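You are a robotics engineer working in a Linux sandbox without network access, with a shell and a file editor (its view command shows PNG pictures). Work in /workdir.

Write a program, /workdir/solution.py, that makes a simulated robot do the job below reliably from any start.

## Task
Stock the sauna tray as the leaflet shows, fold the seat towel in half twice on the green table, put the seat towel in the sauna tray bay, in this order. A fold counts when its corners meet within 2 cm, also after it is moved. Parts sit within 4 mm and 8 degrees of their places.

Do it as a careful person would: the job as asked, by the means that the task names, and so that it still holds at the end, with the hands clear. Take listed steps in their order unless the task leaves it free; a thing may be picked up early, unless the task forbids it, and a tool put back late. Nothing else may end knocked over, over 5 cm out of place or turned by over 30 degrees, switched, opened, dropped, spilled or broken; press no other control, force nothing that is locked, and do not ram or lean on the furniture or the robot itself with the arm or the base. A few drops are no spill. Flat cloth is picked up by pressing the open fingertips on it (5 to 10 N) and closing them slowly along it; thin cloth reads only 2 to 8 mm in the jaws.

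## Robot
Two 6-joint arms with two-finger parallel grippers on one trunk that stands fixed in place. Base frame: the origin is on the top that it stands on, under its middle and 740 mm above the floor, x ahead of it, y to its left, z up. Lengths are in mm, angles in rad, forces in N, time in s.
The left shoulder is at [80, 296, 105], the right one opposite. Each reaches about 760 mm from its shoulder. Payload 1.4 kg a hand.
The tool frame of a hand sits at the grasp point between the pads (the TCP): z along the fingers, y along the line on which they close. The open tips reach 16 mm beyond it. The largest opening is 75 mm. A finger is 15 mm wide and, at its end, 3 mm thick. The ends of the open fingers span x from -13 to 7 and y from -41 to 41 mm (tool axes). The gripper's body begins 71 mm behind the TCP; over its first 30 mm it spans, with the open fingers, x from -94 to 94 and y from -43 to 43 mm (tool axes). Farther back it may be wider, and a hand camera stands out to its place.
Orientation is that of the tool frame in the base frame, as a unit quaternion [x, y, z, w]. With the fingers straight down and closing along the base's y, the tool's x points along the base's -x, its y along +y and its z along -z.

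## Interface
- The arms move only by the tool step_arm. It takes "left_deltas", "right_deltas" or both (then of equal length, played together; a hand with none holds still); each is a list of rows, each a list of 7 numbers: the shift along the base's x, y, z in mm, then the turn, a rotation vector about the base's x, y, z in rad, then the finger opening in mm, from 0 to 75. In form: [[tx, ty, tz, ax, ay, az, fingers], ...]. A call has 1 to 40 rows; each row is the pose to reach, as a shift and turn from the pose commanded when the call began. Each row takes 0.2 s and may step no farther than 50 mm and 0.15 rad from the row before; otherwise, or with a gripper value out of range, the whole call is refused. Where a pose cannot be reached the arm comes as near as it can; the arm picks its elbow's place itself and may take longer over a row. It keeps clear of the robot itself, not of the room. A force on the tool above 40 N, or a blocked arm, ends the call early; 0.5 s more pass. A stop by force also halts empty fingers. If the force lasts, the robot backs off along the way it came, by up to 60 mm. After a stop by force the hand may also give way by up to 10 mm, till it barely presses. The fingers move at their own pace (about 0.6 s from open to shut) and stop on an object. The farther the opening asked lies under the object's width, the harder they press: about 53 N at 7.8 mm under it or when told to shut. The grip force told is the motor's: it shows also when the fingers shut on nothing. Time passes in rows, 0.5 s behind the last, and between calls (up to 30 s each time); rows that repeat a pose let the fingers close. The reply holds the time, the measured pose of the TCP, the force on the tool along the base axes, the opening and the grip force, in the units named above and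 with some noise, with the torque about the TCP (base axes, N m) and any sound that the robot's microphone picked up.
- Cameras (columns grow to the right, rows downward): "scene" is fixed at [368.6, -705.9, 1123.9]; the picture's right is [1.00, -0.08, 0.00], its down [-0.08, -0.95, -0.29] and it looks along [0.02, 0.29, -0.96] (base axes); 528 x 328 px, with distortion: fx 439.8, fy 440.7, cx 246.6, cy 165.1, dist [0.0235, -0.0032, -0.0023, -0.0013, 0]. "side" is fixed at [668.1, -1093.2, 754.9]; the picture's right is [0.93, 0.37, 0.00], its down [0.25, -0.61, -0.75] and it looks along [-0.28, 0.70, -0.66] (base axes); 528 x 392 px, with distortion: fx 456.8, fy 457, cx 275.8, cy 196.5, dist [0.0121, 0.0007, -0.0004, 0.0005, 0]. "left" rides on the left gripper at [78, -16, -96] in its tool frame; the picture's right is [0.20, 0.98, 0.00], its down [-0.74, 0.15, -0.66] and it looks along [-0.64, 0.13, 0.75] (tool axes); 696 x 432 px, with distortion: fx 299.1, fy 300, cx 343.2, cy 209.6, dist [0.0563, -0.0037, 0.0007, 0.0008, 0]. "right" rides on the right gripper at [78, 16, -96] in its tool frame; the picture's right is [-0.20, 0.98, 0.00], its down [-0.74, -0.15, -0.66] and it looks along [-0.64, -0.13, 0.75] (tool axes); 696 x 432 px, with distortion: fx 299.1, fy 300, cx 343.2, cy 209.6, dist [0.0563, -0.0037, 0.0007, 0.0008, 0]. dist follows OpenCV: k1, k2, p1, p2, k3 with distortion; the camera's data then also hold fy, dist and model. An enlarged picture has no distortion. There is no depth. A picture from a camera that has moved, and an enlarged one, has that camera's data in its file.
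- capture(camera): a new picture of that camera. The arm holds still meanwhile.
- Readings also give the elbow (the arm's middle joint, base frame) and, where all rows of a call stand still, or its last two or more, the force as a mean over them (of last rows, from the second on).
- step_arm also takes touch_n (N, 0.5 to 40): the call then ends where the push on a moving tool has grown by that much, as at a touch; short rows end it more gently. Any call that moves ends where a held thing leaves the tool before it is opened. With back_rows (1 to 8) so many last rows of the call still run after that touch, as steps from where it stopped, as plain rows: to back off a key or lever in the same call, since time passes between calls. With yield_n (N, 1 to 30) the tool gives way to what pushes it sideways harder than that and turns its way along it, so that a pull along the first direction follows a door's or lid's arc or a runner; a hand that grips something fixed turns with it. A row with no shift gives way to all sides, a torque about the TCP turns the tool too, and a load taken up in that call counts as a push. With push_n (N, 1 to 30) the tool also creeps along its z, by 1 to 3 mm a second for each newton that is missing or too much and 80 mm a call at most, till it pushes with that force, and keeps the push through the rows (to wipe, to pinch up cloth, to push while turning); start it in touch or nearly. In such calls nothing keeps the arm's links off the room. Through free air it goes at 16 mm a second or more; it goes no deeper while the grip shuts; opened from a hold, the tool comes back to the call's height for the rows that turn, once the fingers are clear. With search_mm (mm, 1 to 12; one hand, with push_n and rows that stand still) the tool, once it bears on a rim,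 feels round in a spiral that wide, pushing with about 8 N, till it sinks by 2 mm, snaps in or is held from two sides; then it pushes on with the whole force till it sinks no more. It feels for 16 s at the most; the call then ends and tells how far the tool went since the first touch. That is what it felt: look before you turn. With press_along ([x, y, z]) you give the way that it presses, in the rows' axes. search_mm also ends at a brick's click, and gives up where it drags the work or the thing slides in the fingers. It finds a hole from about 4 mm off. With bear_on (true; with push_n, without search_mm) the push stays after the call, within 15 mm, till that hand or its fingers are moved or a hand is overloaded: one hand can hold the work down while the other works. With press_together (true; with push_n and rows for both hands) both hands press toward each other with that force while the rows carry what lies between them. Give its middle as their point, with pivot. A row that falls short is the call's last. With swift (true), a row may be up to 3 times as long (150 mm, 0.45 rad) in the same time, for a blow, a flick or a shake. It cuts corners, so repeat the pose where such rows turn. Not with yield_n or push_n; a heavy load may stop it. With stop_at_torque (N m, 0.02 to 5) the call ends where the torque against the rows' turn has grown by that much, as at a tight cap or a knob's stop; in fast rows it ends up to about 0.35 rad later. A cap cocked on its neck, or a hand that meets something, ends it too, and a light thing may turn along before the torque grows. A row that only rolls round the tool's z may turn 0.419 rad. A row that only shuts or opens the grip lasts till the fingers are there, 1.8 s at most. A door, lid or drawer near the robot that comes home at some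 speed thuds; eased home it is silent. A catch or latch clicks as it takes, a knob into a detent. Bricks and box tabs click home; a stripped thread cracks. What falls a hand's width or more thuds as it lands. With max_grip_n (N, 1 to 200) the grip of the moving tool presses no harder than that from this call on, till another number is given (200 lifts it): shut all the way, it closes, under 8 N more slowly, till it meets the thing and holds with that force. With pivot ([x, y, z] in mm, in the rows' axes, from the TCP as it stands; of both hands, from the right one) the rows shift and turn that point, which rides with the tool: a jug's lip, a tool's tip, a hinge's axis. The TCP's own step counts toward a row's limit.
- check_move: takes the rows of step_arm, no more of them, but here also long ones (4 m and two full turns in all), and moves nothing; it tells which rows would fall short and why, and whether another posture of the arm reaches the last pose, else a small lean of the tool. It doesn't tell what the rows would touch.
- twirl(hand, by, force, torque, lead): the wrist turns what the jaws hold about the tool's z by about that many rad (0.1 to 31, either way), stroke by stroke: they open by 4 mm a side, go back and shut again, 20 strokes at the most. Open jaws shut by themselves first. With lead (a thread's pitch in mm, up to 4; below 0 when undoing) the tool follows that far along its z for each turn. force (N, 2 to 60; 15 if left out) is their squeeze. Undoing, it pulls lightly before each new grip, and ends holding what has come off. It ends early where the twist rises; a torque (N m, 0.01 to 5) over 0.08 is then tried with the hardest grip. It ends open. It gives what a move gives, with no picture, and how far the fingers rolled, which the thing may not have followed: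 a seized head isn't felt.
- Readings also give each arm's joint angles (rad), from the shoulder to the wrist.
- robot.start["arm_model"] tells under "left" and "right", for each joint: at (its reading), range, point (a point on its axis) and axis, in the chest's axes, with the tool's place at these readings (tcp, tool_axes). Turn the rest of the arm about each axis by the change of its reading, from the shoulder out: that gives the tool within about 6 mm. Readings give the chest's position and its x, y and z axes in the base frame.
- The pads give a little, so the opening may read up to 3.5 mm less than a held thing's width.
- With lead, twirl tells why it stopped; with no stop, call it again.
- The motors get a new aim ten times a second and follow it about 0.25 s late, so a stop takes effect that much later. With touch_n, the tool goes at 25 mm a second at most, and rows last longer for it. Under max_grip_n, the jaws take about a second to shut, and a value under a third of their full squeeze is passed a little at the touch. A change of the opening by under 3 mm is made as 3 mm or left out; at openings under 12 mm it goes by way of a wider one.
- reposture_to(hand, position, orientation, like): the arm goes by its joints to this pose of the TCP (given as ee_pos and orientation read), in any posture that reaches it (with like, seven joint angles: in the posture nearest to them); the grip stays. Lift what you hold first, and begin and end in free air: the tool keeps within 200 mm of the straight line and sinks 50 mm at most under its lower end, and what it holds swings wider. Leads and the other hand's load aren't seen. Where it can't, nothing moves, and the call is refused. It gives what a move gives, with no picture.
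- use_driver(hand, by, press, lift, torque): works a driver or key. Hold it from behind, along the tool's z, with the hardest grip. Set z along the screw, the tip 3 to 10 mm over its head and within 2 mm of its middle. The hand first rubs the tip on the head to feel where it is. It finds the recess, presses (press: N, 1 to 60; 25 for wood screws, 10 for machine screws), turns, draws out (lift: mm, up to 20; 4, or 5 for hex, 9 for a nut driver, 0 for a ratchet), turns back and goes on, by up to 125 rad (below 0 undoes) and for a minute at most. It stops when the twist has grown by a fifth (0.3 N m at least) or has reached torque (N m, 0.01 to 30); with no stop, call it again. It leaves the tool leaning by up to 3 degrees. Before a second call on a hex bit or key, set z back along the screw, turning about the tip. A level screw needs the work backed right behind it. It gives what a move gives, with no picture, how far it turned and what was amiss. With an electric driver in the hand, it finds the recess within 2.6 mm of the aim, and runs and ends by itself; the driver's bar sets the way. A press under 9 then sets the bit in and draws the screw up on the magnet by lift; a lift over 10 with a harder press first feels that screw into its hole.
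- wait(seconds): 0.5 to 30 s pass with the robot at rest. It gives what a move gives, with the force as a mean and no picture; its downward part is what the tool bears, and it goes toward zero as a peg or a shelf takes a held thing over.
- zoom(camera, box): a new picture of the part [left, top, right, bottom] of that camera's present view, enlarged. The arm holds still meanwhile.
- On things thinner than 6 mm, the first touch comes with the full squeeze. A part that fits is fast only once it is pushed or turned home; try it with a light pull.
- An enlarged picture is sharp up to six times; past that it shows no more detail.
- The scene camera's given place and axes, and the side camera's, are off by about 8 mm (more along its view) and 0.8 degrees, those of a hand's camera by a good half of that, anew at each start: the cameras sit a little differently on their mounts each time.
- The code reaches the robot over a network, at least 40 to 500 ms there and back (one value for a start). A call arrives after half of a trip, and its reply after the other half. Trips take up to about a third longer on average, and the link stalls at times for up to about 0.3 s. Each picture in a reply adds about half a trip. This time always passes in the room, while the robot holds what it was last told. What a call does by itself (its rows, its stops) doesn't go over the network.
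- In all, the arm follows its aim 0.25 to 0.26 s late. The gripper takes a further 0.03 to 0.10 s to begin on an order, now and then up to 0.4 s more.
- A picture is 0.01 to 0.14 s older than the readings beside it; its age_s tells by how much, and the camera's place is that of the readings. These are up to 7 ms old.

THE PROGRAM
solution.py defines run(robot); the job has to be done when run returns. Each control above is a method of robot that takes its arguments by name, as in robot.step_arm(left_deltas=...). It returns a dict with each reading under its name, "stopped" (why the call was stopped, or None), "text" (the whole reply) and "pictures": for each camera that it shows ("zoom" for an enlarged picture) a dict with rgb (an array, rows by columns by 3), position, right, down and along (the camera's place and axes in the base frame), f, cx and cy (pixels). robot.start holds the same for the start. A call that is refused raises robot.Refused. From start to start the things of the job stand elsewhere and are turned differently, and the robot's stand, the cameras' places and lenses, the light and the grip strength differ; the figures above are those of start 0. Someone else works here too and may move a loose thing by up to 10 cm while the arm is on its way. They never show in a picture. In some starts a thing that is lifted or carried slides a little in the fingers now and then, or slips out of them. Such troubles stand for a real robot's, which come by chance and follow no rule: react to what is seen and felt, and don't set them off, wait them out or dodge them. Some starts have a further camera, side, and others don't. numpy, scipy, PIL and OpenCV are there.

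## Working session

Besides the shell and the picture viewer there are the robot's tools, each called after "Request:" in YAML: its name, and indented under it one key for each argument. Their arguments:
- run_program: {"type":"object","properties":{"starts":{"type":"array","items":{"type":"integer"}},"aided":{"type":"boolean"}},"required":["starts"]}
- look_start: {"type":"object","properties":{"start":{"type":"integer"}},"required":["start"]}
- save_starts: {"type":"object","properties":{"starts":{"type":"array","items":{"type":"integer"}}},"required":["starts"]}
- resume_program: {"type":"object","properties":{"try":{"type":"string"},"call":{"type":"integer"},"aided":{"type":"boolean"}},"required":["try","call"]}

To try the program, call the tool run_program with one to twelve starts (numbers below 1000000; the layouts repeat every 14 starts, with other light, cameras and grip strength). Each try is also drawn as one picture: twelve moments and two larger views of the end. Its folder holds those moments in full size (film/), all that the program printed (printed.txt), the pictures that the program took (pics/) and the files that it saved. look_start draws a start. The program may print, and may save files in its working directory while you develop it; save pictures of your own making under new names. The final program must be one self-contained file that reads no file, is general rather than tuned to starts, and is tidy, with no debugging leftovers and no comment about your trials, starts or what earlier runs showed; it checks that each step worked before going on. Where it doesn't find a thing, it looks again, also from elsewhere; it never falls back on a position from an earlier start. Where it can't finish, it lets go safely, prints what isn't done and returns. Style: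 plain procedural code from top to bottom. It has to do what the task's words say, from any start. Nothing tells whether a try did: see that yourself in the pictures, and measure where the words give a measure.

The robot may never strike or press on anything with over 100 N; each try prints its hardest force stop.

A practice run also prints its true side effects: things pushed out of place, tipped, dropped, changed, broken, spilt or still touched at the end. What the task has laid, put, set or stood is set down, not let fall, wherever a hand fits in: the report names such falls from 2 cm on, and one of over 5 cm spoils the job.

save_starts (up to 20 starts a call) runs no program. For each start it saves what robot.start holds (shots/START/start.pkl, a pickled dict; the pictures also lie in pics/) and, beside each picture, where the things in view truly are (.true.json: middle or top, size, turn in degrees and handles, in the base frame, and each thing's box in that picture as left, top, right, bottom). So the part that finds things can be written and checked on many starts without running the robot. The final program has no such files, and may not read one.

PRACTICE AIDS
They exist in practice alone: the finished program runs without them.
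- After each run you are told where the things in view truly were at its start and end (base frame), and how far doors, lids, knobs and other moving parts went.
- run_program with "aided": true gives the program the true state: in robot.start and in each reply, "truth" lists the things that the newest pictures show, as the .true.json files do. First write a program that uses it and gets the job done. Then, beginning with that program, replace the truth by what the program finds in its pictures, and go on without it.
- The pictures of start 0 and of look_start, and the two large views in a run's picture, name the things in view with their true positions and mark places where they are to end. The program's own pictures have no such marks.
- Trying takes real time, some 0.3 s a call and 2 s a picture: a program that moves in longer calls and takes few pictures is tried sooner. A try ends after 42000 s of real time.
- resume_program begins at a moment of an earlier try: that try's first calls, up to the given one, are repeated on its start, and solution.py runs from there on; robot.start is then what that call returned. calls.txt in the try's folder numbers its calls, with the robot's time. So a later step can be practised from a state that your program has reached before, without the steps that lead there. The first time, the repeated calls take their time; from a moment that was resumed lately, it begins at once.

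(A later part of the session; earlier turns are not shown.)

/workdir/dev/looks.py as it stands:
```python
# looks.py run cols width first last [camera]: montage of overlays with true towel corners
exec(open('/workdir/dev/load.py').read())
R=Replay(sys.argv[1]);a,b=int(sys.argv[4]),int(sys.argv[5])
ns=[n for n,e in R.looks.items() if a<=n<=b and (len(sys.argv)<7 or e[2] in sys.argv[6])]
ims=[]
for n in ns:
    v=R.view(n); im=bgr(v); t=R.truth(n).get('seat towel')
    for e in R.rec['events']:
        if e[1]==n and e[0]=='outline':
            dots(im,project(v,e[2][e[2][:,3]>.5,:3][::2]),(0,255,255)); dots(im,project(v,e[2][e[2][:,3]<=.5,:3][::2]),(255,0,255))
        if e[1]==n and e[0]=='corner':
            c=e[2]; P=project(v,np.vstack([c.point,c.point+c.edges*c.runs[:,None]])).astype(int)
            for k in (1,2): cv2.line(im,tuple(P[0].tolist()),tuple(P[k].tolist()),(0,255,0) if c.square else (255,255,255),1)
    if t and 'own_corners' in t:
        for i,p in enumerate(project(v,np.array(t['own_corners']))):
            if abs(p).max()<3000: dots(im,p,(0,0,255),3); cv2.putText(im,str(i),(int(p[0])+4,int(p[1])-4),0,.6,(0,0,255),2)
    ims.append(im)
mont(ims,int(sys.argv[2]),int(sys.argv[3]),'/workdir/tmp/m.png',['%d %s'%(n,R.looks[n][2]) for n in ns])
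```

```bash
cd /workdir; cat dev/src/50_planning.py; cat dev/xlib.py dev/hooks.py dev/x7.py dev/build.sh
```

```text
# ---------------------------------------------------------------- keeping clear

def solid(pose, size, radius=0.0):
    """A box with rounded upright edges that stands on the pose."""
    return SimpleNamespace(inverse=inv(pose @ shift(0, 0, size[2] / 2)).astype(np.float32),
                           half=np.float32(size) / 2, radius=np.float32(radius))


def part_solid(name, pose):
    part = PARTS[name]
    return solid(pose, part.size, part.size[0] / 2 if part.round else 2)


def pocket_pose(job, name):
    return job.tray @ shift(*PARTS[name].pocket, TRAY_FLOOR)


def tray_solids(job):
    """The block with the pockets and the three walls of the bay."""
    width, depth, top = TRAY_SIZE
    wall, block = (width - BAY_SIZE[0]) / 2, depth / 2 + BAY_MIDDLE[1] - BAY_SIZE[1] / 2
    boxes = [(0, (block - depth) / 2, width, block), (0, (depth - wall) / 2, width, wall),
             ((width - wall) / 2, 0, wall, depth), ((wall - width) / 2, 0, wall, depth)]
    return [solid(job.tray @ shift(x, y, 0), (*size, top)) for x, y, *size in boxes]


def ground(job, points):
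    """The height of table, bay or pocket block under the points."""
    flat = (points[..., :2] - job.tray[:2, 3]) @ job.tray[:2, :2]
    in_bay = (abs(flat - BAY_MIDDLE) < np.array(BAY_SIZE) / 2).all(-1)
    return np.where(in_bay, TRAY_FLOOR, TRAY_SIZE[2] * (abs(flat) < np.array(TRAY_SIZE[:2]) / 2).all(-1))


def solids_but(job, *names):
    """The room, the tray, the towel and the parts, without the named ones. A lost part may be in its pocket."""
    lying = [name for name in PARTS if not job.load or name != job.load.name]
    things = {name: part_solid(name, job.poses.get(name, pocket_pose(job, name))) for name in lying}
    things.update(job.fixtures, towel=job.towel)
    return [thing for name, thing in things.items() if thing and name not in names] + tray_solids(job)


def distance(balls, solids):
    """How far each set of spheres stays from the solids."""
    centres = balls[..., :3].reshape(-1, 3).astype(np.float32)
    nearest = np.full(len(centres), 200, np.float32)
    for thing in solids:
        x, y, z = abs(thing.inverse[:3, :3] @ centres.T + thing.inverse[:3, 3:]) - thing.half[:, None]
        x, y = x + thing.radius, y + thing.radius
        flat = np.sqrt(np.maximum(x, 0) ** 2 + np.maximum(y, 0) ** 2) + np.minimum(np.maximum(x, y), 0) - thing.radius
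        outside = np.sqrt(np.maximum(flat, 0) ** 2 + np.maximum(z, 0) ** 2)
        nearest = np.minimum(nearest, outside + np.minimum(np.maximum(flat, z), 0))
    return (nearest.reshape(balls.shape[:-1]) - balls[..., 3]).min(-1)


def apart(balls, others):
    """How far each set of spheres stays from another."""
    a, b = balls[..., :3], others[..., :3]
    squares = (a ** 2).sum(-1)[..., None] + (b ** 2).sum(-1)[..., None, :] - 2 * a @ np.swapaxes(b, -1, -2)
    return (np.sqrt(np.maximum(squares, 0)) - balls[..., 3:] - others[..., None, :, 3]).min((-1, -2))


def own_clearance(job, hand, q, opening, solids, load=None):
    """How far the arm and its load (spheres in the tool's frame) stay from solids and itself; and all its spheres."""
    upper, fore, wrist, tool = true_links(job, hand, np.nan_to_num(q))
    fingers = moved(tool, np.vstack(hand_spheres(hand, opening) + ([] if load is None else [load])))
    base = moved(upper, LINK_SPHERES[0])
    arm = np.concatenate([fingers, moved(fore, LINK_SPHERES[1]), moved(wrist, LINK_SPHERES[2])], -2)
    return np.min([distance(arm, solids), 2 * distance(base[..., 1:, :], solids),
                   apart(fingers, base[..., LINK_SPHERES[0][:, 2] < 180, :]) - 2,
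                   apart(fingers, moved(shift(*arm_foot(hand)), FOOT_SPHERES)) + 3,
                   400 * joint_room(q)], 0), np.concatenate([arm, base], -2)


def clearance(job, hand, q, opening, solids, load=None):
    """How far the arm and its load stay from everything, in each posture."""
    room, whole = own_clearance(job, hand, q, opening, solids, load)
    floor = np.minimum(ground(job, whole[..., 0, :]), TRAY_FLOOR)
    other = np.vstack(body_now(job, OTHER[hand])[4:])[::2]
    return np.min([room, (whole[..., 2] - whole[..., 3]).min(-1) + 6 - floor, apart(whole[..., ::3, :], other) - 15], 0)


def stations(path):
    """Postures along a joint path, closer together near its ends, and about how far the tool has gone at each."""
    along = 350 * np.r_[0, np.cumsum(norm(np.diff(path, axis=0) * [1, 1, 1, 0.7, 0.7, 0.4], axis=1))] + np.linspace(0, 1, len(path))
    near = np.minimum([0, 4, 10, 19, 32], along[-1] * np.arange(5) / 26)
    at = np.r_[near, np.linspace(near[-1], along[-1] - near[-1], 22)[1:-1], along[-1] - near[::-1]]
    return np.c_[np.stack([np.interp(at, along, joint) for joint in path.T], 1), at]


def route(job, hand, start, goal, opening, solids, load=None):
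    """A joint path that bends round whatever stands between two postures."""
    share = np.linspace(0, 1, 41)
    line = start + np.sin(share[:, None] * np.pi / 2) ** 2 * (goal - start)
    bends = np.sin(np.pi * np.outer(share, [1, 2, 3]))
    ends = clearance(job, hand, line[[0, -1]], opening, solids, load)
    if ends[1] < -3:
        raise Trouble(f"no room for the {hand} arm at its goal")
    rng, best = np.random.default_rng(0), np.zeros((3, 6))
    for attempt, spread in enumerate([0, 0.06, 0.12, 0.08, 0.04, 0.03] + [0.3, 0.15, 0.08, 0.04] * 5):
        weights = best * rng.uniform(0.7, 1, (50 if spread else 1, 1, 1))
        weights += spread * rng.normal(size=weights.shape) * [[1], [0.5], [0.3]]
        weights[0] = best
        paths = np.array([stations(path) for path in line + bends @ weights])
        paths, gone = paths[..., :6], paths[..., 6]
        wanted = np.minimum(np.minimum(ends[0] + 0.25 * gone, ends[1] + 0.25 * (gone[:, -1:] - gone)), 28)
        room = clearance(job, hand, paths, opening, solids, load)
        lack = np.maximum(wanted - room, 0) + 3 * np.maximum(np.minimum(wanted, 8) - room, 0)
        tool = true_links(job, hand, paths)[3][..., :3, 3]
        risk = np.maximum(tool[..., 2] - 320, 0) / 10 + (0 if load is None else np.maximum(40 - on_table(job, tool), 0) / 5)
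        i = ((lack ** 2 + risk ** 2).sum(1) + 300 * (weights ** 2).sum((1, 2))).argmin()
        best, enough = weights[i], 25 if attempt == 0 else 6 if attempt == 25 else 16
        if (attempt == 0 or attempt % 4 == 1 < attempt) and (room[i] > np.minimum(wanted[i] - 4, enough)).all():
            if clearance(job, hand, paced({hand: paths[i]}, 8)[hand], opening, solids, load).min() > min(*ends, 8) - 2.5:
                return paths[i]
    raise Trouble(f"no free way for the {hand} arm")


def travel(job, hand, goal, opening=None, load=None):
    """Take the arm to a posture; an opening is made on the way."""
    wide = max(gap(job, hand), opening or 0)
    path = route(job, hand, joints_now(job, hand), goal, wide, solids_but(job), load)
    follow(job, {hand: path}, 33, None if opening is None else {hand: opening})


def outlook(cameras, points):
    """How well hand cameras see the points: all of them past the shut fingers, and from steeply above."""
    x, y, z = np.moveaxis(apply(inv(cameras), points), -1, 0)
    free = np.minimum.reduce([1.05 * z - abs(x), y + 0.66 * z, np.maximum(abs(x) - 0.12 * z, 0) - 0.1 * z - y])
    seen = np.minimum(free / 60, 0.3)
    return seen.mean(1) + seen.min(1) + unit(cameras[:, None, :3, 3] - points)[..., 2].mean(1)


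def viewpoints(job, hand, point, near, far, spread=None):
    """Postures in which the hand is well clear and its camera sees a point past the fingers.

    With points that are spread round it, only those that overlook them well are given, the best first.
    """
    low, high, count = [-0.7, -0.6, -1.1, near, -0.3, -0.5], [0.7, 1.0, 1.1, far, 0.3, -0.2], 2500
    if spread is not None:
        low, high, count = [-0.7, -0.6, -1.9, near, -0.65, -0.45], [0.7, 1.2, 1.9, far, 0.65, -0.1], 20000
    yaw, tilt, roll, reach, column, row = np.random.default_rng(1).uniform(low, high, (count, 6)).T
    tools = tool_at(np.zeros((count, 3)), heading(point - arm_foot(hand)) + yaw, tilt, roll)
    sight_line = reach[:, None] * unit(np.c_[column, row, np.ones(count)])
    tools[:, :3, 3] = point - apply(tools @ mount(job, hand), sight_line[:, None])[:, 0]
    q = joints_for(job, hand, tools)
    usable = (joint_room(q) > 0.1) & (q[:, 1] > -0.6) & (tools[:, 2, 3] > 140)
    q = q[usable]
    if spread is not None:
        q = q[np.argsort(-outlook(tools[usable] @ mount(job, hand), spread))[:600]]
    room = clearance(job, hand, q, 75, solids_but(job))
    q = q[room > np.clip(room.max(initial=0) - 8, 10, 35)]
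    if not len(q):
        raise Trouble(f"the {hand} camera can't get a view")
    return q


def nearest(postures, q):
    return postures[abs(postures - q).max(1).argmin()]


def _zoom(job,hand): look(job,hand,tool_now(job,hand)[:3,3]+grid([-55,55],[-55,55],[-25,10]))
def _aided(): return 'seat towel' in _D.truth
def _near(job,h,label):
    _zoom(job,h); t=_D.fresh.get('seat towel')
    if t:
        c=apply(inv(tool_now(job,h)),np.array(t['own_corners'])); i=np.where(norm(c,axis=1)<70)[0]
        _log(label,h,i,' | '.join(_f(x,0) for x in c[i]),'gap',gap(job,h))
def _grips(job,*a):
    if holds_cloth(job,'right'): _near(job,'right','GRIP')
_wrap('let_down',before=_grips)
_wrap('pinch',lambda r,job,p:_near(job,p.hand,'TOOK'))
def _report(job,label,frame):
    t=_D.fresh.get('seat towel')
    if not t: return
    C=np.array(t['own_corners']); c=(C-C.mean(0))@frame[:3,:3]; c[:,2]=C[:,2]; c=c[np.argsort(c[:,2])]
    if label=='fold1':
        c=c[np.argsort(c[:,0])]; _log('STACK',label,'top-bottom near',_f((c[1]-c[0])*np.sign(c[1,2]-c[0,2]),0),'far',_f((c[3]-c[2])*np.sign(c[3,2]-c[2,2]),0))
    else: _log('STACK',label,' | '.join(_f(x,0) for x in c),'max %.0f'%norm(c[:,None,:2]-c[:,:2],axis=2).max())
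def _after_inspect(r,job,layers,size):
    near,far=r; _log('SIDES',_f([norm(far[h].point-near[h].point) for h in SIDE]+[span(near),span(far)],0)); _report(job,'fold%d'%(layers//2),job.bench)
    if layers==4: _peek(job,at=(390,-100,0),size=130)
_wrap('inspect_fold',_after_inspect)
def _after_stow(r,job,*a): _peek(job,at=(540,-460,0),size=180); _report(job,'bay',job.tray)
_wrap('stow',_after_stow)
_wrap('choose_tips',lambda r,job,e:_log('CHOSE',{h:_f(t.point[:2],0) for h,t in r.items()}))
_wrap('stretch',lambda r,job:_log('STRETCH %.0f'%(2*r)))


# ================= dev hooks
import pickle as _pk, time as _tm, traceback as _tb, functools as _ft
_NAMES={'pumice stone':'pumice stone','nail brush':'nail brush','soap':'tar soap bar','sand timer':'sauna sand timer','tar bottle':'tar shampoo bottle','birch bottle':'birch scent bottle','honey bottle':'sauna honey bottle','lotion bottle':'lotion bottle'}
_D=SimpleNamespace(calls=[],events=[],truth={},fresh={},job=None,t=0,lines=[],states={})
def _f(x,n=1): return ' '.join(('%%.%df'%n)%v for v in np.ravel(x))
def _log(*a):
    s='%d t%.0f '%(len(_D.calls),_D.t)+' '.join(map(str,a)); _D.lines.append(s)
class _Robot:
    def __init__(s,robot): s.robot=robot; s.start=robot.start; s.Refused=robot.Refused
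    def __getattr__(s,name):
        def call(**kw):
            r=getattr(s.robot,name)(**kw)
            keep={k:v for k,v in r.items() if k!='pictures'}
            keep['pictures']={c:{k:v for k,v in p.items() if k!='rgb'} for c,p in (r.get('pictures') or {}).items()}
            _D.calls.append((name,kw,keep)); _D.t=r.get('t',_D.t)
            if r.get('truth') is not None and r.get('pictures'):
                _D.fresh={t['name']:t for t in r['truth']}; _D.truth.update(_D.fresh)
            if name=='step_arm':
                opts={k:v for k,v in kw.items() if 'deltas' not in k and k!='press_along'}
                for h in SIDE:
                    if h+'_deltas' in kw:
                        _log('  step',h[0],len(kw[h+'_deltas']),'d',_f(kw[h+'_deltas'][-1][:3]),'at',_f(r[h+'_ee_pos'],0),'F',_f(r[h+'_force'],0),'gap',r[h+'_finger_gap'],r[h+'_grasp_force'],opts or '',(r['stopped'] or '')[:90])
            return r
        return call
def _name(thing): return 'tray' if thing is TRAY else 'leaflet' if thing is LEAFLET else [n for n,p in PARTS.items() if p is thing][0]
def _wrap(name,after=None,before=None):
    f=globals()[name]
    def g(*a,**k):
        if before: before(*a,**k)
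        r=f(*a,**k)
        if after: after(r,*a,**k)
        return r
    globals()[name]=g
def _after_look(v,job,camera,points=None): v.call=len(_D.calls); v.camera=camera; _D.events.append(('look',v.call,camera,v.pose.copy(),v.scale,np.packbits(v.hidden)))
def _after_locate(r,view,thing,expected,doubt):
    n=_name(thing); t=_D.fresh.get(_NAMES.get(n,'sauna tray' if n=='tray' else '')); err=''
    if t: err='err '+_f(middle_of(thing,r.pose)-t['centre'])
    d=to_vector(inv(expected)@r.pose)
    _D.events.append(('locate',view.call,n,expected,doubt,r,np.packbits(view.hidden),view.floor))
    _log('  locate',view.call,view.camera,n,'col %.2f share %.2f'%(r.colour,r.share),'moved',_f(d[:3]),'|',_f(np.degrees(d[3:])),err)
_wrap('look',_after_look); _wrap('locate',_after_locate)
_wrap('fit_edges',lambda r,view,thing,*a: setattr(_D,'share',r[2]))
def _after_fit(r,job,s,hand='right'): _log(' fit','share %.2f'%_D.share,hand,r[1],len(s),_f(np.degrees(job.arms[hand].errors[:6])),'|',_f(job.arms[hand].errors[6:12]),'tray',_f(r[0][:2,3]))
_wrap('fit_arm',_after_fit)
def _after_plan(p,job,name):
    G=p.grasp; _log('PLAN',p.name,'pocket' if p.pocket else 'relay','%.0f t%d h%d w%d'%(p.score,np.degrees(np.arctan2(-G[2,0],-G[2,2])),G[2,3],p.width))
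_wrap('plan_step',_after_plan)
def _after_tray(r,job):
    _D.events.append(('tray',len(_D.calls),r)); name=job.load and job.load.name
    if name: _log(' tray',_f((r-job.tray)[:3,3]),'foot',_f((inv(r@shift(*PARTS[name].pocket,30))@load_pose(job))[:3,3]),'tilt',_f(np.degrees(to_vector(inv(r)@load_pose(job))[3:])))
_wrap('see_tray',_after_tray)
def _before_held(job,*a,**k): _D.held=job.load.held.copy()
def _after_held(view,job,*a,**k):
    view=SimpleNamespace(call=len(_D.calls))
    name=job.load.name; pose=load_pose(job); t=_D.fresh.get(_NAMES[name]); d=to_vector(job.load.held@inv(_D.held))
    _D.events.append(('locate',view.call,name,tool_now(job,'right')@_D.held,None,SimpleNamespace(pose=pose)))
    _log('  held',view.call,name,'moved',_f(d[:3]),'|',_f(np.degrees(d[3:])),'err',_f(middle_of(PARTS[name],pose)-t['centre']) if t else '')
_wrap('see_load',_after_held,_before_held)
_D.tip=None
def _before_tip(job,seat,side): _D.tip=job.tray@seat; _D.trace=[]; _D.held0=job.load.held.copy()
def _after_tip(r,job,seat,side):
    _log('TIP',job.load.name,_f(side[:2]),'depth %.1f'%r,'dz %.1f'%((load_pose(job)-tool_now(job,'right')@_D.held0)[2,3]),'|'.join(_D.trace[-4:])); _D.tip=None
_wrap('tip_in',_after_tip,_before_tip)
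def _after_play(r,job,*a,**k):
    if _D.tip is not None and job.load: _D.trace.append(_f((inv(_D.tip)@load_pose(job))[:3,3]*[1,1,-1]+[0,0,25],0)+' F%.0f'%job.reading['right_force'][2]+('*' if r else ''))
_wrap('play',_after_play)
_wrap('seat_merits',lambda r,job,view,name:_log('seated',name,_f(r,2)))
_print=print
def print(*a): _log('SAY',*a); _print(*a)
def _snap(label):
    def f(job,*a,**k):
        _log(label.upper(),*[x for x in a if isinstance(x,str)])
        _D.states[len(_D.calls),label]=_pk.dumps({k:v for k,v in vars(job).items() if k not in('robot','cameras','reading')})
    return f
for _n in ('survey','calibrate','stock','look_over','take','set_down','insert','let_go','find_parts','recover'): _wrap(_n,before=_snap(_n))
_wrap('match_arms',lambda r,job,s:_log('match',r,_f(np.degrees(job.arms['left'].errors[:6])),'|',_f(job.arms['left'].errors[6:12])))
def _towel():
    t=_D.fresh.get('seat towel')
    return 'TRUE '+' | '.join(_f(c,0) for c in t['own_corners'])+' open %s'%t.get('lies_open') if t and 'own_corners' in t else ''
def _after_outline(edge,job,hand,*a):
    _D.events.append(('outline',len(_D.calls),edge)); _log(' outline',hand,len(edge),_towel())
_wrap('towel_outline',_after_outline)
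def _after_corner(c,edge,*a):
    _D.events.append(('corner',len(_D.calls),c)); t=_D.fresh.get('seat towel'); err=''
    if t and 'own_corners' in t:
        d=c.point-np.array(t['own_corners']); i=norm(d,axis=1).argmin(); err='true#%d err %s'%(i,_f(d[i]))
    _log(' corner',_f(c.point[:2],0),'square' if c.square else 'BLUNT','%.0f'%np.degrees(np.arccos(c.edges[0]@c.edges[1])),'runs',c.runs,err)
_wrap('farthest',_after_corner); _wrap('tips_of',lambda r,e:[_after_corner(c,e) for c in r[:6]])
def _peek(job,label='',at=(290,-20,0),size=330):
    look(job,'scene',grid([at[0]-size,at[0]+size],[at[1]-size,at[1]+size],[0])); _log('PEEK',label,_towel())
for _n in ('pinch','release','take_tip','place_frames','spread','stretch','lay_out','let_down','first_fold','second_fold','inspect_fold','stow','fold_towel','prepare_desk','free_hands'):
    if _n in globals(): _wrap(_n,before=_snap(_n))
_wrap('pinch',lambda r,job,p:_log('PINCHED',p.hand,gap(job,p.hand),_f((tool_now(job,p.hand)-p.poses[-1])[:3,3]),'yaw %.0f'%np.degrees(heading(p.poses[-1][:3,1])-np.pi/2),'lean %.0f'%np.degrees(np.arccos(min(1,-p.poses[-1][2,2])))))
_wrap('begin',lambda job,robot: setattr(_D,'job',job))
def _resume(robot,folder,n):
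    rec=_pk.load(open('/workdir/runs/'+folder+'/rec.pkl','rb'))
    key=[k for k in rec['states'] if k[0]<=n][-1]
    job=SimpleNamespace(**_pk.loads(rec['states'][key])); job.robot=robot; _D.job=job
    _D.calls+=[('old',{},{'pictures':{}})]*n; _D.states[n,'resume']=rec['states'][key]
    job.fixtures.update(trunk=solid(np.eye(4),(110,110,110),55),mast=solid(np.eye(4),(60,60,2000),30))
    job.cameras={c:make_view(robot.capture(camera=c)['pictures'][c]) for c in ('scene','left','right')}
    job.reading=robot.wait(seconds=0.5)
    for h in SIDE: job.arms[h].opening=0 if job.reading[h+'_grasp_force']>10 else min(75,job.reading[h+'_finger_gap'])
    return job
_run0=run
def run(robot):
    t0=_tm.process_time()
    try: globals().get("_main",_run0)(_Robot(robot))
    except Exception:
        _log('CRASH',' < '.join(l.strip().replace('File "solution.py", line ','') for l in _tb.format_exc().split('\n')[::-1] if l and (', line' in l or l[0]!=' ') and ' in g' not in l)); _print(_tb.format_exc().strip().split('\n')[-1])
    _log('END cpu %.0f'%(_tm.process_time()-t0),len(_D.job.stocked)); _print(_D.lines[-1])
    open('log.txt','w').write('\n'.join(_D.lines)+'\n')
    _pk.dump({'start':{k:v for k,v in robot.start.items() if k!='pictures'},'calls':_D.calls,'events':_D.events,'states':_D.states},open('rec.pkl','wb'))
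def _main(robot):
    job=_resume(robot,'025_start2',304)
    job.towel=solid(shift(217,-139,0),(200,240,50),90)
    feel_table(job, "left", places_round((200, 70), 120, 20))
    job.towel_places, job.towel = places_round(inv(job.towel.inverse)[:2, 3], 120, 120), None
    place_frames(job)
    finish_towel(job)
#!/bin/sh
# build.sh [extra files]: sources + hooks + extras -> solution.py
cd /workdir; cat dev/src/*.py dev/hooks.py "$@" > solution.py; python -c "import ast;ast.parse(open('solution.py').read())"
```

```bash
cd /workdir; cat dev/src/60_survey.py
```

```text
# ---------------------------------------------------------------- finding things

PARKED = {"right": np.array([-2.3, -0.2, 1.4, 1.0, 1.57, 0.0]), "left": np.array([0.75, -0.85, 1.8, 1.3, 1.57, 0.0])}
HEADINGS = np.arange(24) * np.pi / 12


def level(pose):
    """The pose set upright on the table."""
    return shift(pose[0, 3], pose[1, 3], 0) @ turn(2, heading(pose[:3, 0]))


def middle_of(thing, pose):
    return apply(pose, np.array([[0, 0, thing.size[2] / 2]]))[..., 0, :]


def around(thing, pose, margin):
    """The corners of a box that encloses the thing with a margin."""
    return apply(pose, grid([-1, 1], [-1, 1], [-1, 1]) * (thing.size / 2 + margin) + [0, 0, thing.size[2] / 2])


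def resting_doubt(thing, pose, sideways, yaw):
    return doubt_about(pose, shift(*middle_of(thing, pose)), (sideways, sideways, 0.8), (0.006, 0.006, yaw))


def distinct(thing, poses, scores, spacing, count):
    """The best few of the poses that differ from one another by the spacing or more."""
    poses, chosen = poses[np.argsort(-scores)], []
    while len(poses) and len(chosen) < count:
        chosen.append(poses[0])
        poses = poses[norm(around(thing, poses, 0) - around(thing, poses[0], 0), axis=2).max(1) > spacing]
    return chosen


def merit(found):
    return found.colour + found.share


def hide_parts(job, view, behind=None):
    """Mask the known parts, or only those that stand nearer to the camera than the given pose."""
    covered = SimpleNamespace(**vars(view))
    covered.hidden = view.hidden.copy()
    for name, pose in job.poses.items():
        if behind is None or norm((pose - view.pose)[:2, 3]) < norm((behind - view.pose)[:2, 3]) - 1:
            for piece in PARTS[name].pieces:
                hide(covered, apply(pose, piece))
    return covered


def find_tray(job):
    """The tray's pose as the scene camera sees it."""
    view = look(job, "scene")
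    centre = unproject(view, cv2.minMaxLoc(cv2.GaussianBlur(likeness(view, "tray"), (0, 0), 20))[3], 0)
    x, y, yaw = grid(np.arange(-75, 76, 15), np.arange(-75, 76, 15), HEADINGS).T
    poses = shift(centre[0] + x, centre[1] + y, 0) @ turn(2, yaw)
    pose = poses[colour_scores(view, TRAY, poses, 3).argmax()]
    view = hide_parts(job, look(job, "scene", around(TRAY, pose, 40)))
    found = locate(view, TRAY, pose, doubt_about(pose, view.pose, 6, 0.012) + resting_doubt(TRAY, pose, 12, 0.08))
    if found.share < 0.55:
        raise Trouble("the tray is not to be seen")
    return found.pose


def note_room(job, view):
    """Add what the view shows of the table's top and of the wall at its edge."""
    green = cv2.morphologyEx(np.uint8((likeness(view, "table") > 0.6) & (view.hidden == 0)), cv2.MORPH_OPEN, np.ones((7, 7)))
    wall = cv2.morphologyEx(np.uint8(likeness(view, "wall") > 0.7) & np.uint8(view.colour[..., 0] > 0.68), cv2.MORPH_OPEN, np.ones((3, 3)))
    pixels = np.argwhere(green - cv2.erode(green, None))[:, ::-1]
    points = unproject(view, pixels, 0)[:, :2]
    close = (norm(points, axis=1) < 1300) & (norm(points - view.pose[:2, 3], axis=1) < 2.5 * view.pose[2, 3])
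    walled = cv2.dilate(wall, np.ones((15, 15)))[pixels[:, 1], pixels[:, 0]] > 0
    job.table = cv2.convexHull(np.vstack([job.table, points[close]]).astype(np.float32))[:, 0]
    job.wall_foot = np.vstack([job.wall_foot, points[close & walled & (norm(points, axis=1) < 850)]])
    if len(job.wall_foot) > 30:
        foot = np.unique(np.round(job.wall_foot / 5), axis=0) * 5
        a, b = foot[np.random.default_rng(0).integers(len(foot), size=(2, 200))]
        across = unit(b - a + 0.1)[:, ::-1] * [1, -1]
        near = abs(foot @ across.T - (a * across).sum(1)) < 10
        dx, dy, x, y = cv2.fitLine(np.float32(foot[near[:, near.sum(0).argmax()]]), cv2.DIST_L2, 0, 0.01, 0.01)[:, 0]
        along = np.array([dx, dy]) * np.sign(dx * y - dy * x)
        job.fixtures["wall"] = solid(shift(x, y, -100) @ turn(2, heading(along)) @ shift(0, 200, 0), (4000, 400, 2000))


def on_table(job, points):
    """How far inside the table's known top the points lie."""
    outward = unit(np.roll(job.table, -1, 0) - job.table)[:, ::-1] * [1, -1]
    return ((job.table * outward).sum(1) - points[..., :2] @ outward.T).min(-1)


def find_leaflet(job, view):
    x, y, yaw = grid(np.arange(-200, 1100, 30), np.arange(-900, 900, 30), HEADINGS).T
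    poses = shift(x, y, 0) @ turn(2, yaw) @ turn(0, LEAFLET_LEAN)
    white = sample(cv2.blur(likeness(view, "paper"), (25, 25)), project(view, middle_of(LEAFLET, poses))[:, None])[:, 0]
    facing = (unit(poses[:, :2, 3] - job.tray[:2, 3]) * unit(poses[:, :2, 1])).sum(1)
    poses = poses[(white > 0.3) & (on_table(job, poses[:, :2, 3]) > 0) & (facing > 0.3)]
    found = max((locate(view, LEAFLET, pose, resting_doubt(LEAFLET, pose, 15, 0.1))
                 for pose in distinct(LEAFLET, poses, colour_scores(view, LEAFLET, poses, 2), 60, 4)), key=merit, default=None)
    if not found or found.colour < 0.3:
        raise Trouble("the leaflet is not to be seen")
    job.leaflet = found.pose
    job.fixtures["leaflet"] = solid(found.pose @ shift(0, 40, -30), LEAFLET.size + [0, 80, 30])


def stances(part):
    """The ways in which a part can stand or lie with its middle over the origin."""
    lying = [turn(0, np.pi / 2) @ turn(2, k * np.pi / 2) for k in range(1 if part.round else 4 // len(part.turns))]
    poses = [turn(2, HEADINGS[:24 // len(part.turns)])]
    for T in lying:
        poses.append(shift(0, 0, abs(T[2, :3]) @ part.size / 2) @ turn(2, HEADINGS) @ T @ shift(0, 0, -part.size[2] / 2))
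    return np.vstack(poses)


def candidates(job, view, name, places):
    """Likely poses of a part at some of these places, and their scores."""
    part = PARTS[name]
    places = np.c_[places[:, :2], ground(job, places)]
    others = [part_solid(other, pose) for other, pose in job.poses.items() if other != name] + list(job.fixtures.values())
    places = places[distance(np.c_[places + [0, 0, 9], np.zeros(len(places))][:, None], others) > 8]
    alike = np.max([likeness(view, list(COLOURS)[int(i)]) for i in set(part.skin[:, 7])], 0) * (1 - view.hidden)
    poses = (shift(*places.T)[:, None] @ stances(part)).reshape(-1, 4, 4)
    poses = poses[sample(cv2.blur(alike, (3, 3)), project(view, middle_of(part, poses))[:, None])[:, 0] > 0.4]
    poses = poses[np.argsort(-colour_scores(view, part, poses, 8))[:1200]]
    return poses, colour_scores(view, part, poses) + 0.05 * (poses[:, 2, 2] > 0.5)


def places_round(point, reach, step):
    offsets = np.arange(-reach, reach + 1, step)
    return grid(point[0] + offsets, point[1] + offsets, [0])


def find_near(job, view, name, point, reach):
    """The best sighting of a part within reach of a point, or None."""
    part = PARTS[name]
    poses, scores = candidates(job, view, name, places_round(point, reach, 4 if reach < 30 else 8))
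    sightings = [locate(view, part, pose, resting_doubt(part, pose, 3, 0.12)) for pose in distinct(part, poses, scores, 12, 4)]
    return max(sightings, key=merit, default=None)


def find_parts(job, camera):
    """Look all over the table for the parts whose places are not known; a doubtful sighting is kept as a hint."""
    places = places_round((400, -200), 650, 8)
    places = places[(on_table(job, places) > 0) & (norm(places - arm_foot("right"), axis=1) < 720)]
    whole = hide_parts(job, look(job, camera))
    places = places[norm(places - whole.pose[:3, 3], axis=1) < 2.2 * whole.pose[2, 3]]
    pixels = project(whole, places + [0, 0, 20])
    busy = sample(likeness(whole, "table") + whole.hidden, pixels[:, None], 1)[:, 0] < 0.3
    busy &= distance(np.c_[places + [0, 0, 20], np.zeros(len(places))][:, None], list(job.fixtures.values())) > 0
    tile_size = whole.size / (4.5 if camera == "scene" else 2)
    tiles, views = np.floor(pixels / tile_size), []
    for tile in np.unique(tiles[busy], axis=0):
        if (tiles[busy] == tile).all(1).sum() > 3:
            view = look(job, camera, unproject(whole, (tile + grid([-0.3, 1.3], [-0.3, 1.3])) * tile_size, 20))
            hide(view, around(LEAFLET, job.leaflet, 5))
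            views.append((view, places[(tiles == tile).all(1)]))
    for name in reversed(PARTS):
        if name in job.poses or not views:
            continue
        part, best, best_score = PARTS[name], None, 0
        poses, scores = map(np.concatenate, zip(*[candidates(job, view, name, spots) for view, spots in views]))
        for pose in distinct(part, poses, scores, 1.2 * part.size[2], 7):
            close = hide_parts(job, look(job, camera, around(part, pose, 30)), pose)
            found = find_near(job, close, name, middle_of(part, pose), 16)
            score = merit(found) - 0.12 * (ground(job, middle_of(part, found.pose)) > 0) if found else 0
            if score > best_score:
                best, best_score = found.pose, score
            if best_score > 1.18:
                break
        if best_score > 1.0:
            job.poses[name] = best
        elif best_score > 0.7 and camera == "scene":
            job.hints.append(middle_of(part, best))


def towel_mask(job, view):
    """The pixels of the towel, the patch of beige and blue on the table that has the most blue in it; and those where it could be hidden."""
    view = hide_parts(job, view)
    hide(view, around(TRAY, job.tray, 3))
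    for thing in (job.fixtures["leaflet"], job.fixtures["trunk"]):
        hide(view, apply(inv(thing.inverse), grid([-1, 1], [-1, 1], [-1, 1]) * (thing.half + [10, 5, 5])))
    red, blue, light = cv2.split(view.colour)
    ground = unproject(view, np.dstack(np.meshgrid(*map(np.arange, view.size)))[::4, ::4], 0)
    inside = cv2.resize(np.float32(on_table(job, ground)), view.hidden.shape[::-1]) > 0
    shade, usable = np.minimum(light, 0), inside & (view.hidden == 0)
    green = (red + blue < 0.26 - 0.08 * shade) & (red < 0.12 - 0.08 * shade) & (view.rgb[..., 0] < 240)
    cloth = ~green & (light > np.where(abs(blue - red - 0.12) < 0.14, -0.55, -0.95)) & usable
    size = 2 * int(1.5 * view.scale) + 3
    count, labels = cv2.connectedComponents(cv2.morphologyEx(np.uint8(cloth), cv2.MORPH_OPEN, np.ones((size, size))))
    stripes = np.bincount(labels.ravel(), (np.clip(blue - red - 0.1, 0, 0.3) * (labels > 0)).ravel(), count)
    if stripes.max() < 30 * view.scale ** 2:
        raise Trouble("the towel is not to be seen")
    disc = cv2.getStructuringElement(cv2.MORPH_ELLIPSE, (2 * int(13 * view.scale) + 1,) * 2)
    patch = cv2.morphologyEx(np.uint8(labels == stripes.argmax()), cv2.MORPH_CLOSE, disc)
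    outlines = cv2.findContours(patch, cv2.RETR_EXTERNAL, cv2.CHAIN_APPROX_NONE)[0]
    return cv2.fillPoly(np.zeros_like(view.hidden), outlines, 1), np.uint8(~usable)


def see_towel(job, camera):
    """An enlarged view of the towel, and its pixels in it."""
    view = look(job, camera)
    points = unproject(view, np.argwhere(towel_mask(job, view)[0])[:, ::-1], 0)
    view = look(job, camera, grid(*zip(points.min(0) - [70, 70, 0], points.max(0) + [70, 70, 0])))
    return view, towel_mask(job, view)[0]


def note_towel(job):
    """Note the heap of the towel as a thing to keep clear of."""
    view, mask = see_towel(job, "scene")
    points = unproject(view, np.argwhere(mask)[:, ::-1], 20)
    (x, y), size, degrees = cv2.minAreaRect(np.float32(points[:, :2]))
    job.towel = solid(shift(x, y, 0) @ turn(2, np.radians(degrees)), (size[0] - 15, size[1] - 15, 50), min(size) / 2 - 8)


def fit_arm(job, sightings):
    """Fit the right arm's errors, and the tray's place, to the hand camera's sightings of the tray."""
    q, seen, weights = (np.array(column) for column in zip(*sightings))
    arm, spread = job.arms["right"], np.r_[ERROR_SPREAD, 15, 15, 0.015]

    def misfit(x):
        arm.errors, (dx, dy, yaw) = np.split(x * spread, [15])
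        tray = job.tray @ shift(dx, dy, 0) @ turn(2, yaw)
        off = (weights @ to_vector(inv(tray) @ true_links(job, "right", q)[3] @ mount(job, "right") @ seen)[..., None])[..., 0]
        return np.r_[(off / (1 + (off ** 2).sum(1, keepdims=True) / 20) ** 0.25).ravel(), x]

    result = least_squares(misfit, np.zeros(18))
    good = norm(misfit(result.x)[:-18].reshape(-1, 6), axis=1) < 4.5
    dx, dy, yaw = (result.x * spread)[15:]
    return job.tray @ shift(dx, dy, 0) @ turn(2, yaw), good.sum()


def tour(job, hand, postures, count):
    """Stop in turn at so many of the postures, as unlike each other as can be."""
    chosen = [nearest(postures, joints_now(job, hand))]
    while len(chosen) < count:
        chosen.append(postures[norm(postures[:, None] - chosen, axis=2).min(1).argmax()])
    while chosen:
        travel(job, hand, chosen.pop(norm(chosen - joints_now(job, hand), axis=1).argmin()), 75)
        yield joints_now(job, hand)


def calibrate(job):
    """Learn where the right hand truly is by looking at the tray from many sides. Gives the tray's pose that fits best."""
    sightings, tray, good = [], job.tray, 0
    for q in tour(job, "right", viewpoints(job, "right", apply(job.tray, np.array([[0, -50, 30]]))[0], 280, 420), 9):
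        view = hide_parts(job, look(job, "right", around(TRAY, tray, 60)))
        found = locate(view, TRAY, tray, doubt_about(tray, view.pose, *((12, 0.055) if good < 4 else (6, 0.015))))
        if found.share > 0.55:
            doubt = 4 * inv(found.information + 1e-6 * np.eye(6)) + doubt_about(tray, view.pose, 0.7, 0.002)
            sightings.append((q, inv(view.pose) @ found.pose, inv(np.linalg.cholesky(doubt))))
            tray, good = fit_arm(job, sightings)
    if good < 6:
        raise Trouble("the right camera's views of the tray do not agree")
    return tray


def landmarks(view):
    """The rays, in the camera's frame, of the picture's distinctive points, and what each looks like."""
    free = 1 - cv2.dilate(view.hidden, np.ones((25, 25)))
    keys, looks = cv2.SIFT_create(contrastThreshold=0.015).detectAndCompute(np.uint8(view.rgb.mean(2)), free)
    if len(keys) < 2:
        return np.zeros((2, 3)), np.zeros((2, 128))
    flat = (np.array([key.pt for key in keys]) - view.lens[:2, 2]) / view.lens.diagonal()[:2]
    return unit(np.c_[flat, np.ones(len(flat))]), np.sqrt(looks / looks.sum(1, keepdims=True))


def match_arms(job, shots):
    """Fit the left arm's errors so that rays to the same landmark meet. A shot is a hand, its joints and landmarks."""
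    pairs = []
    for i, j in zip(*np.triu_indices(len(shots), 1)):
        (rays, looks), (other_rays, other_looks) = shots[i][2], shots[j][2]
        unlike = 2 - 2 * looks @ other_looks.T
        best, (first, second) = unlike.argmin(1), np.sort(unlike, 1)[:, :2].T
        sure = (first < 0.6 * second) & (unlike.argmin(0)[best] == np.arange(len(best)))
        pairs.append(np.c_[np.tile([i, j], (len(best), 1)), rays, other_rays[best]][sure])
    pairs, right = np.vstack(pairs), job.arms["right"].errors
    which, rays = pairs[:, :2].astype(int), pairs[:, 2:].reshape(-1, 2, 3, 1)

    def misses(x):
        job.arms["left"].errors, job.arms["right"].errors = x[:15] * ERROR_SPREAD, right + 0.15 * x[15:] * ERROR_SPREAD
        cameras = np.array([true_links(job, hand, q)[3] @ mount(job, hand) for hand, q, _ in shots])[which]
        turned = (cameras[..., :3, :3] @ rays)[..., 0]
        normals = np.cross(unit(np.diff(cameras[..., :3, 3], axis=1)), turned)
        return (normals[:, 0] * turned[:, 1]).sum(1) / np.sqrt((normals ** 2).sum((1, 2)) + 1e-3)

    def misfit(x, scale):
        off = misses(x) / scale
        return np.r_[np.sign(off) * np.sqrt(np.log1p(off ** 2) / 2), x]

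    x = np.zeros(30)
    for scale in (0.05, 0.015, 0.004):
        x = least_squares(misfit, x, args=(scale,), max_nfev=15).x
    across = np.array([hand for hand, *_ in shots])[which]
    agreeing = (abs(misses(x)) < 0.006)[across[:, 0] != across[:, 1]]
    return agreeing.sum() > max(80, 0.4 * len(agreeing))


def calibrate_left(job, point):
    """Learn where the left hand truly is from what both cameras see round a point."""
    shots = []
    for reach in (380, 450):
        for hand, count in (("right", 4), ("left", 7)):
            for q in tour(job, hand, viewpoints(job, hand, point, reach - 100, reach + 100, point[None]), count):
                shots.append((hand, q, landmarks(look(job, hand))))
            park(job, hand)
        if match_arms(job, shots):
            return
    raise Trouble("the two hand cameras do not agree")


def shift_world(job, change):
    """Correct all that the scene camera has found by the same small move."""
    job.tray, job.leaflet, job.scene_pose = change @ [job.tray, job.leaflet, job.scene_pose]
    job.poses = {name: change @ pose for name, pose in job.poses.items()}
    job.table, job.wall_foot = (points @ change[:2, :2].T + change[:2, 3] for points in (job.table, job.wall_foot))
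    for name, thing in dict(job.fixtures, towel=job.towel).items():
        if name not in ("trunk", "mast"):
            thing.inverse = np.float32(thing.inverse @ inv(change))


def survey(job):
    """Find tray, room and parts with the scene camera; the tray then serves to correct that camera's pose."""
    seen = find_tray(job)
    job.tray = level(seen)
    job.scene_pose = job.tray @ inv(seen) @ job.scene_pose
    job.table, job.wall_foot = np.zeros((0, 2)), np.zeros((0, 2))
    view = look(job, "scene")
    note_room(job, view)
    find_leaflet(job, view)
    find_parts(job, "scene")
    note_towel(job)


def begin(robot):
    job = SimpleNamespace(robot=robot, reading=robot.start, arms={}, cameras={}, poses={}, fixtures={},
                          stocked=[], barred=[], hints=[], load=None, towel=None, rng=np.random.default_rng(0))
    for camera in ("scene", *SIDE):
        job.cameras[camera] = make_view(robot.capture(camera=camera)["pictures"][camera])
    job.scene_pose = job.cameras["scene"].pose
    for hand in SIDE:
        given = inv(links(hand, joints_now(job, hand))[3]) @ job.cameras[hand].pose
        job.arms[hand] = SimpleNamespace(errors=np.zeros(15), mount=given, opening=75.0)
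    job.fixtures.update(trunk=solid(np.eye(4), (110, 110, 110), 55), mast=solid(np.eye(4), (60, 60, 2000), 30))
    return job


def rise(job, hand):
    """Lift the hand straight out of the things on the table, tipping it forward to reach that high."""
    tool = tool_now(job, hand)
    outward = turn(2, heading(tool[:3, 3] - arm_foot(hand)))
    lifted = outward @ turn(1, -0.9) @ inv(outward) @ tool
    lifted[:3, 3] = tool[:3, 3] + [0, 0, 150]
    follow(job, {hand: straight(job, hand, lifted)})
```

```bash
cd /workdir; ls runs | tail -8; cat dev/sum.sh; cat dev/lk.py; sh dev/sum.sh 060_start2 | cut -c1-230 | head -120
```

```text
053_start2
054_start2
055_start2
056_start2
057_start2
058_start2
059_start2
060_start2
#!/bin/sh
for f in /workdir/runs/$1_start*/log.txt; do echo "== $f"; grep -E "${2:-TIP|relay|CRASH|SAY|END|seated.*False}" $f | grep -v "  step" | cut -c1-${3:-150}; done
# lk.py run cols width n n n: chosen looks with outlines
import sys; want=list(map(int,sys.argv[4:])); sys.argv=sys.argv[:4]+['0','9999']
exec(open('/workdir/dev/looks.py').read().replace("ims=[]\n","ns=[n for n in ns if n in want]; ims=[]\n"))
== /workdir/runs/060_start2_start*/log.txtgrep: /workdir/runs/060_start2_start*/log.txt: No such file or directory
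```

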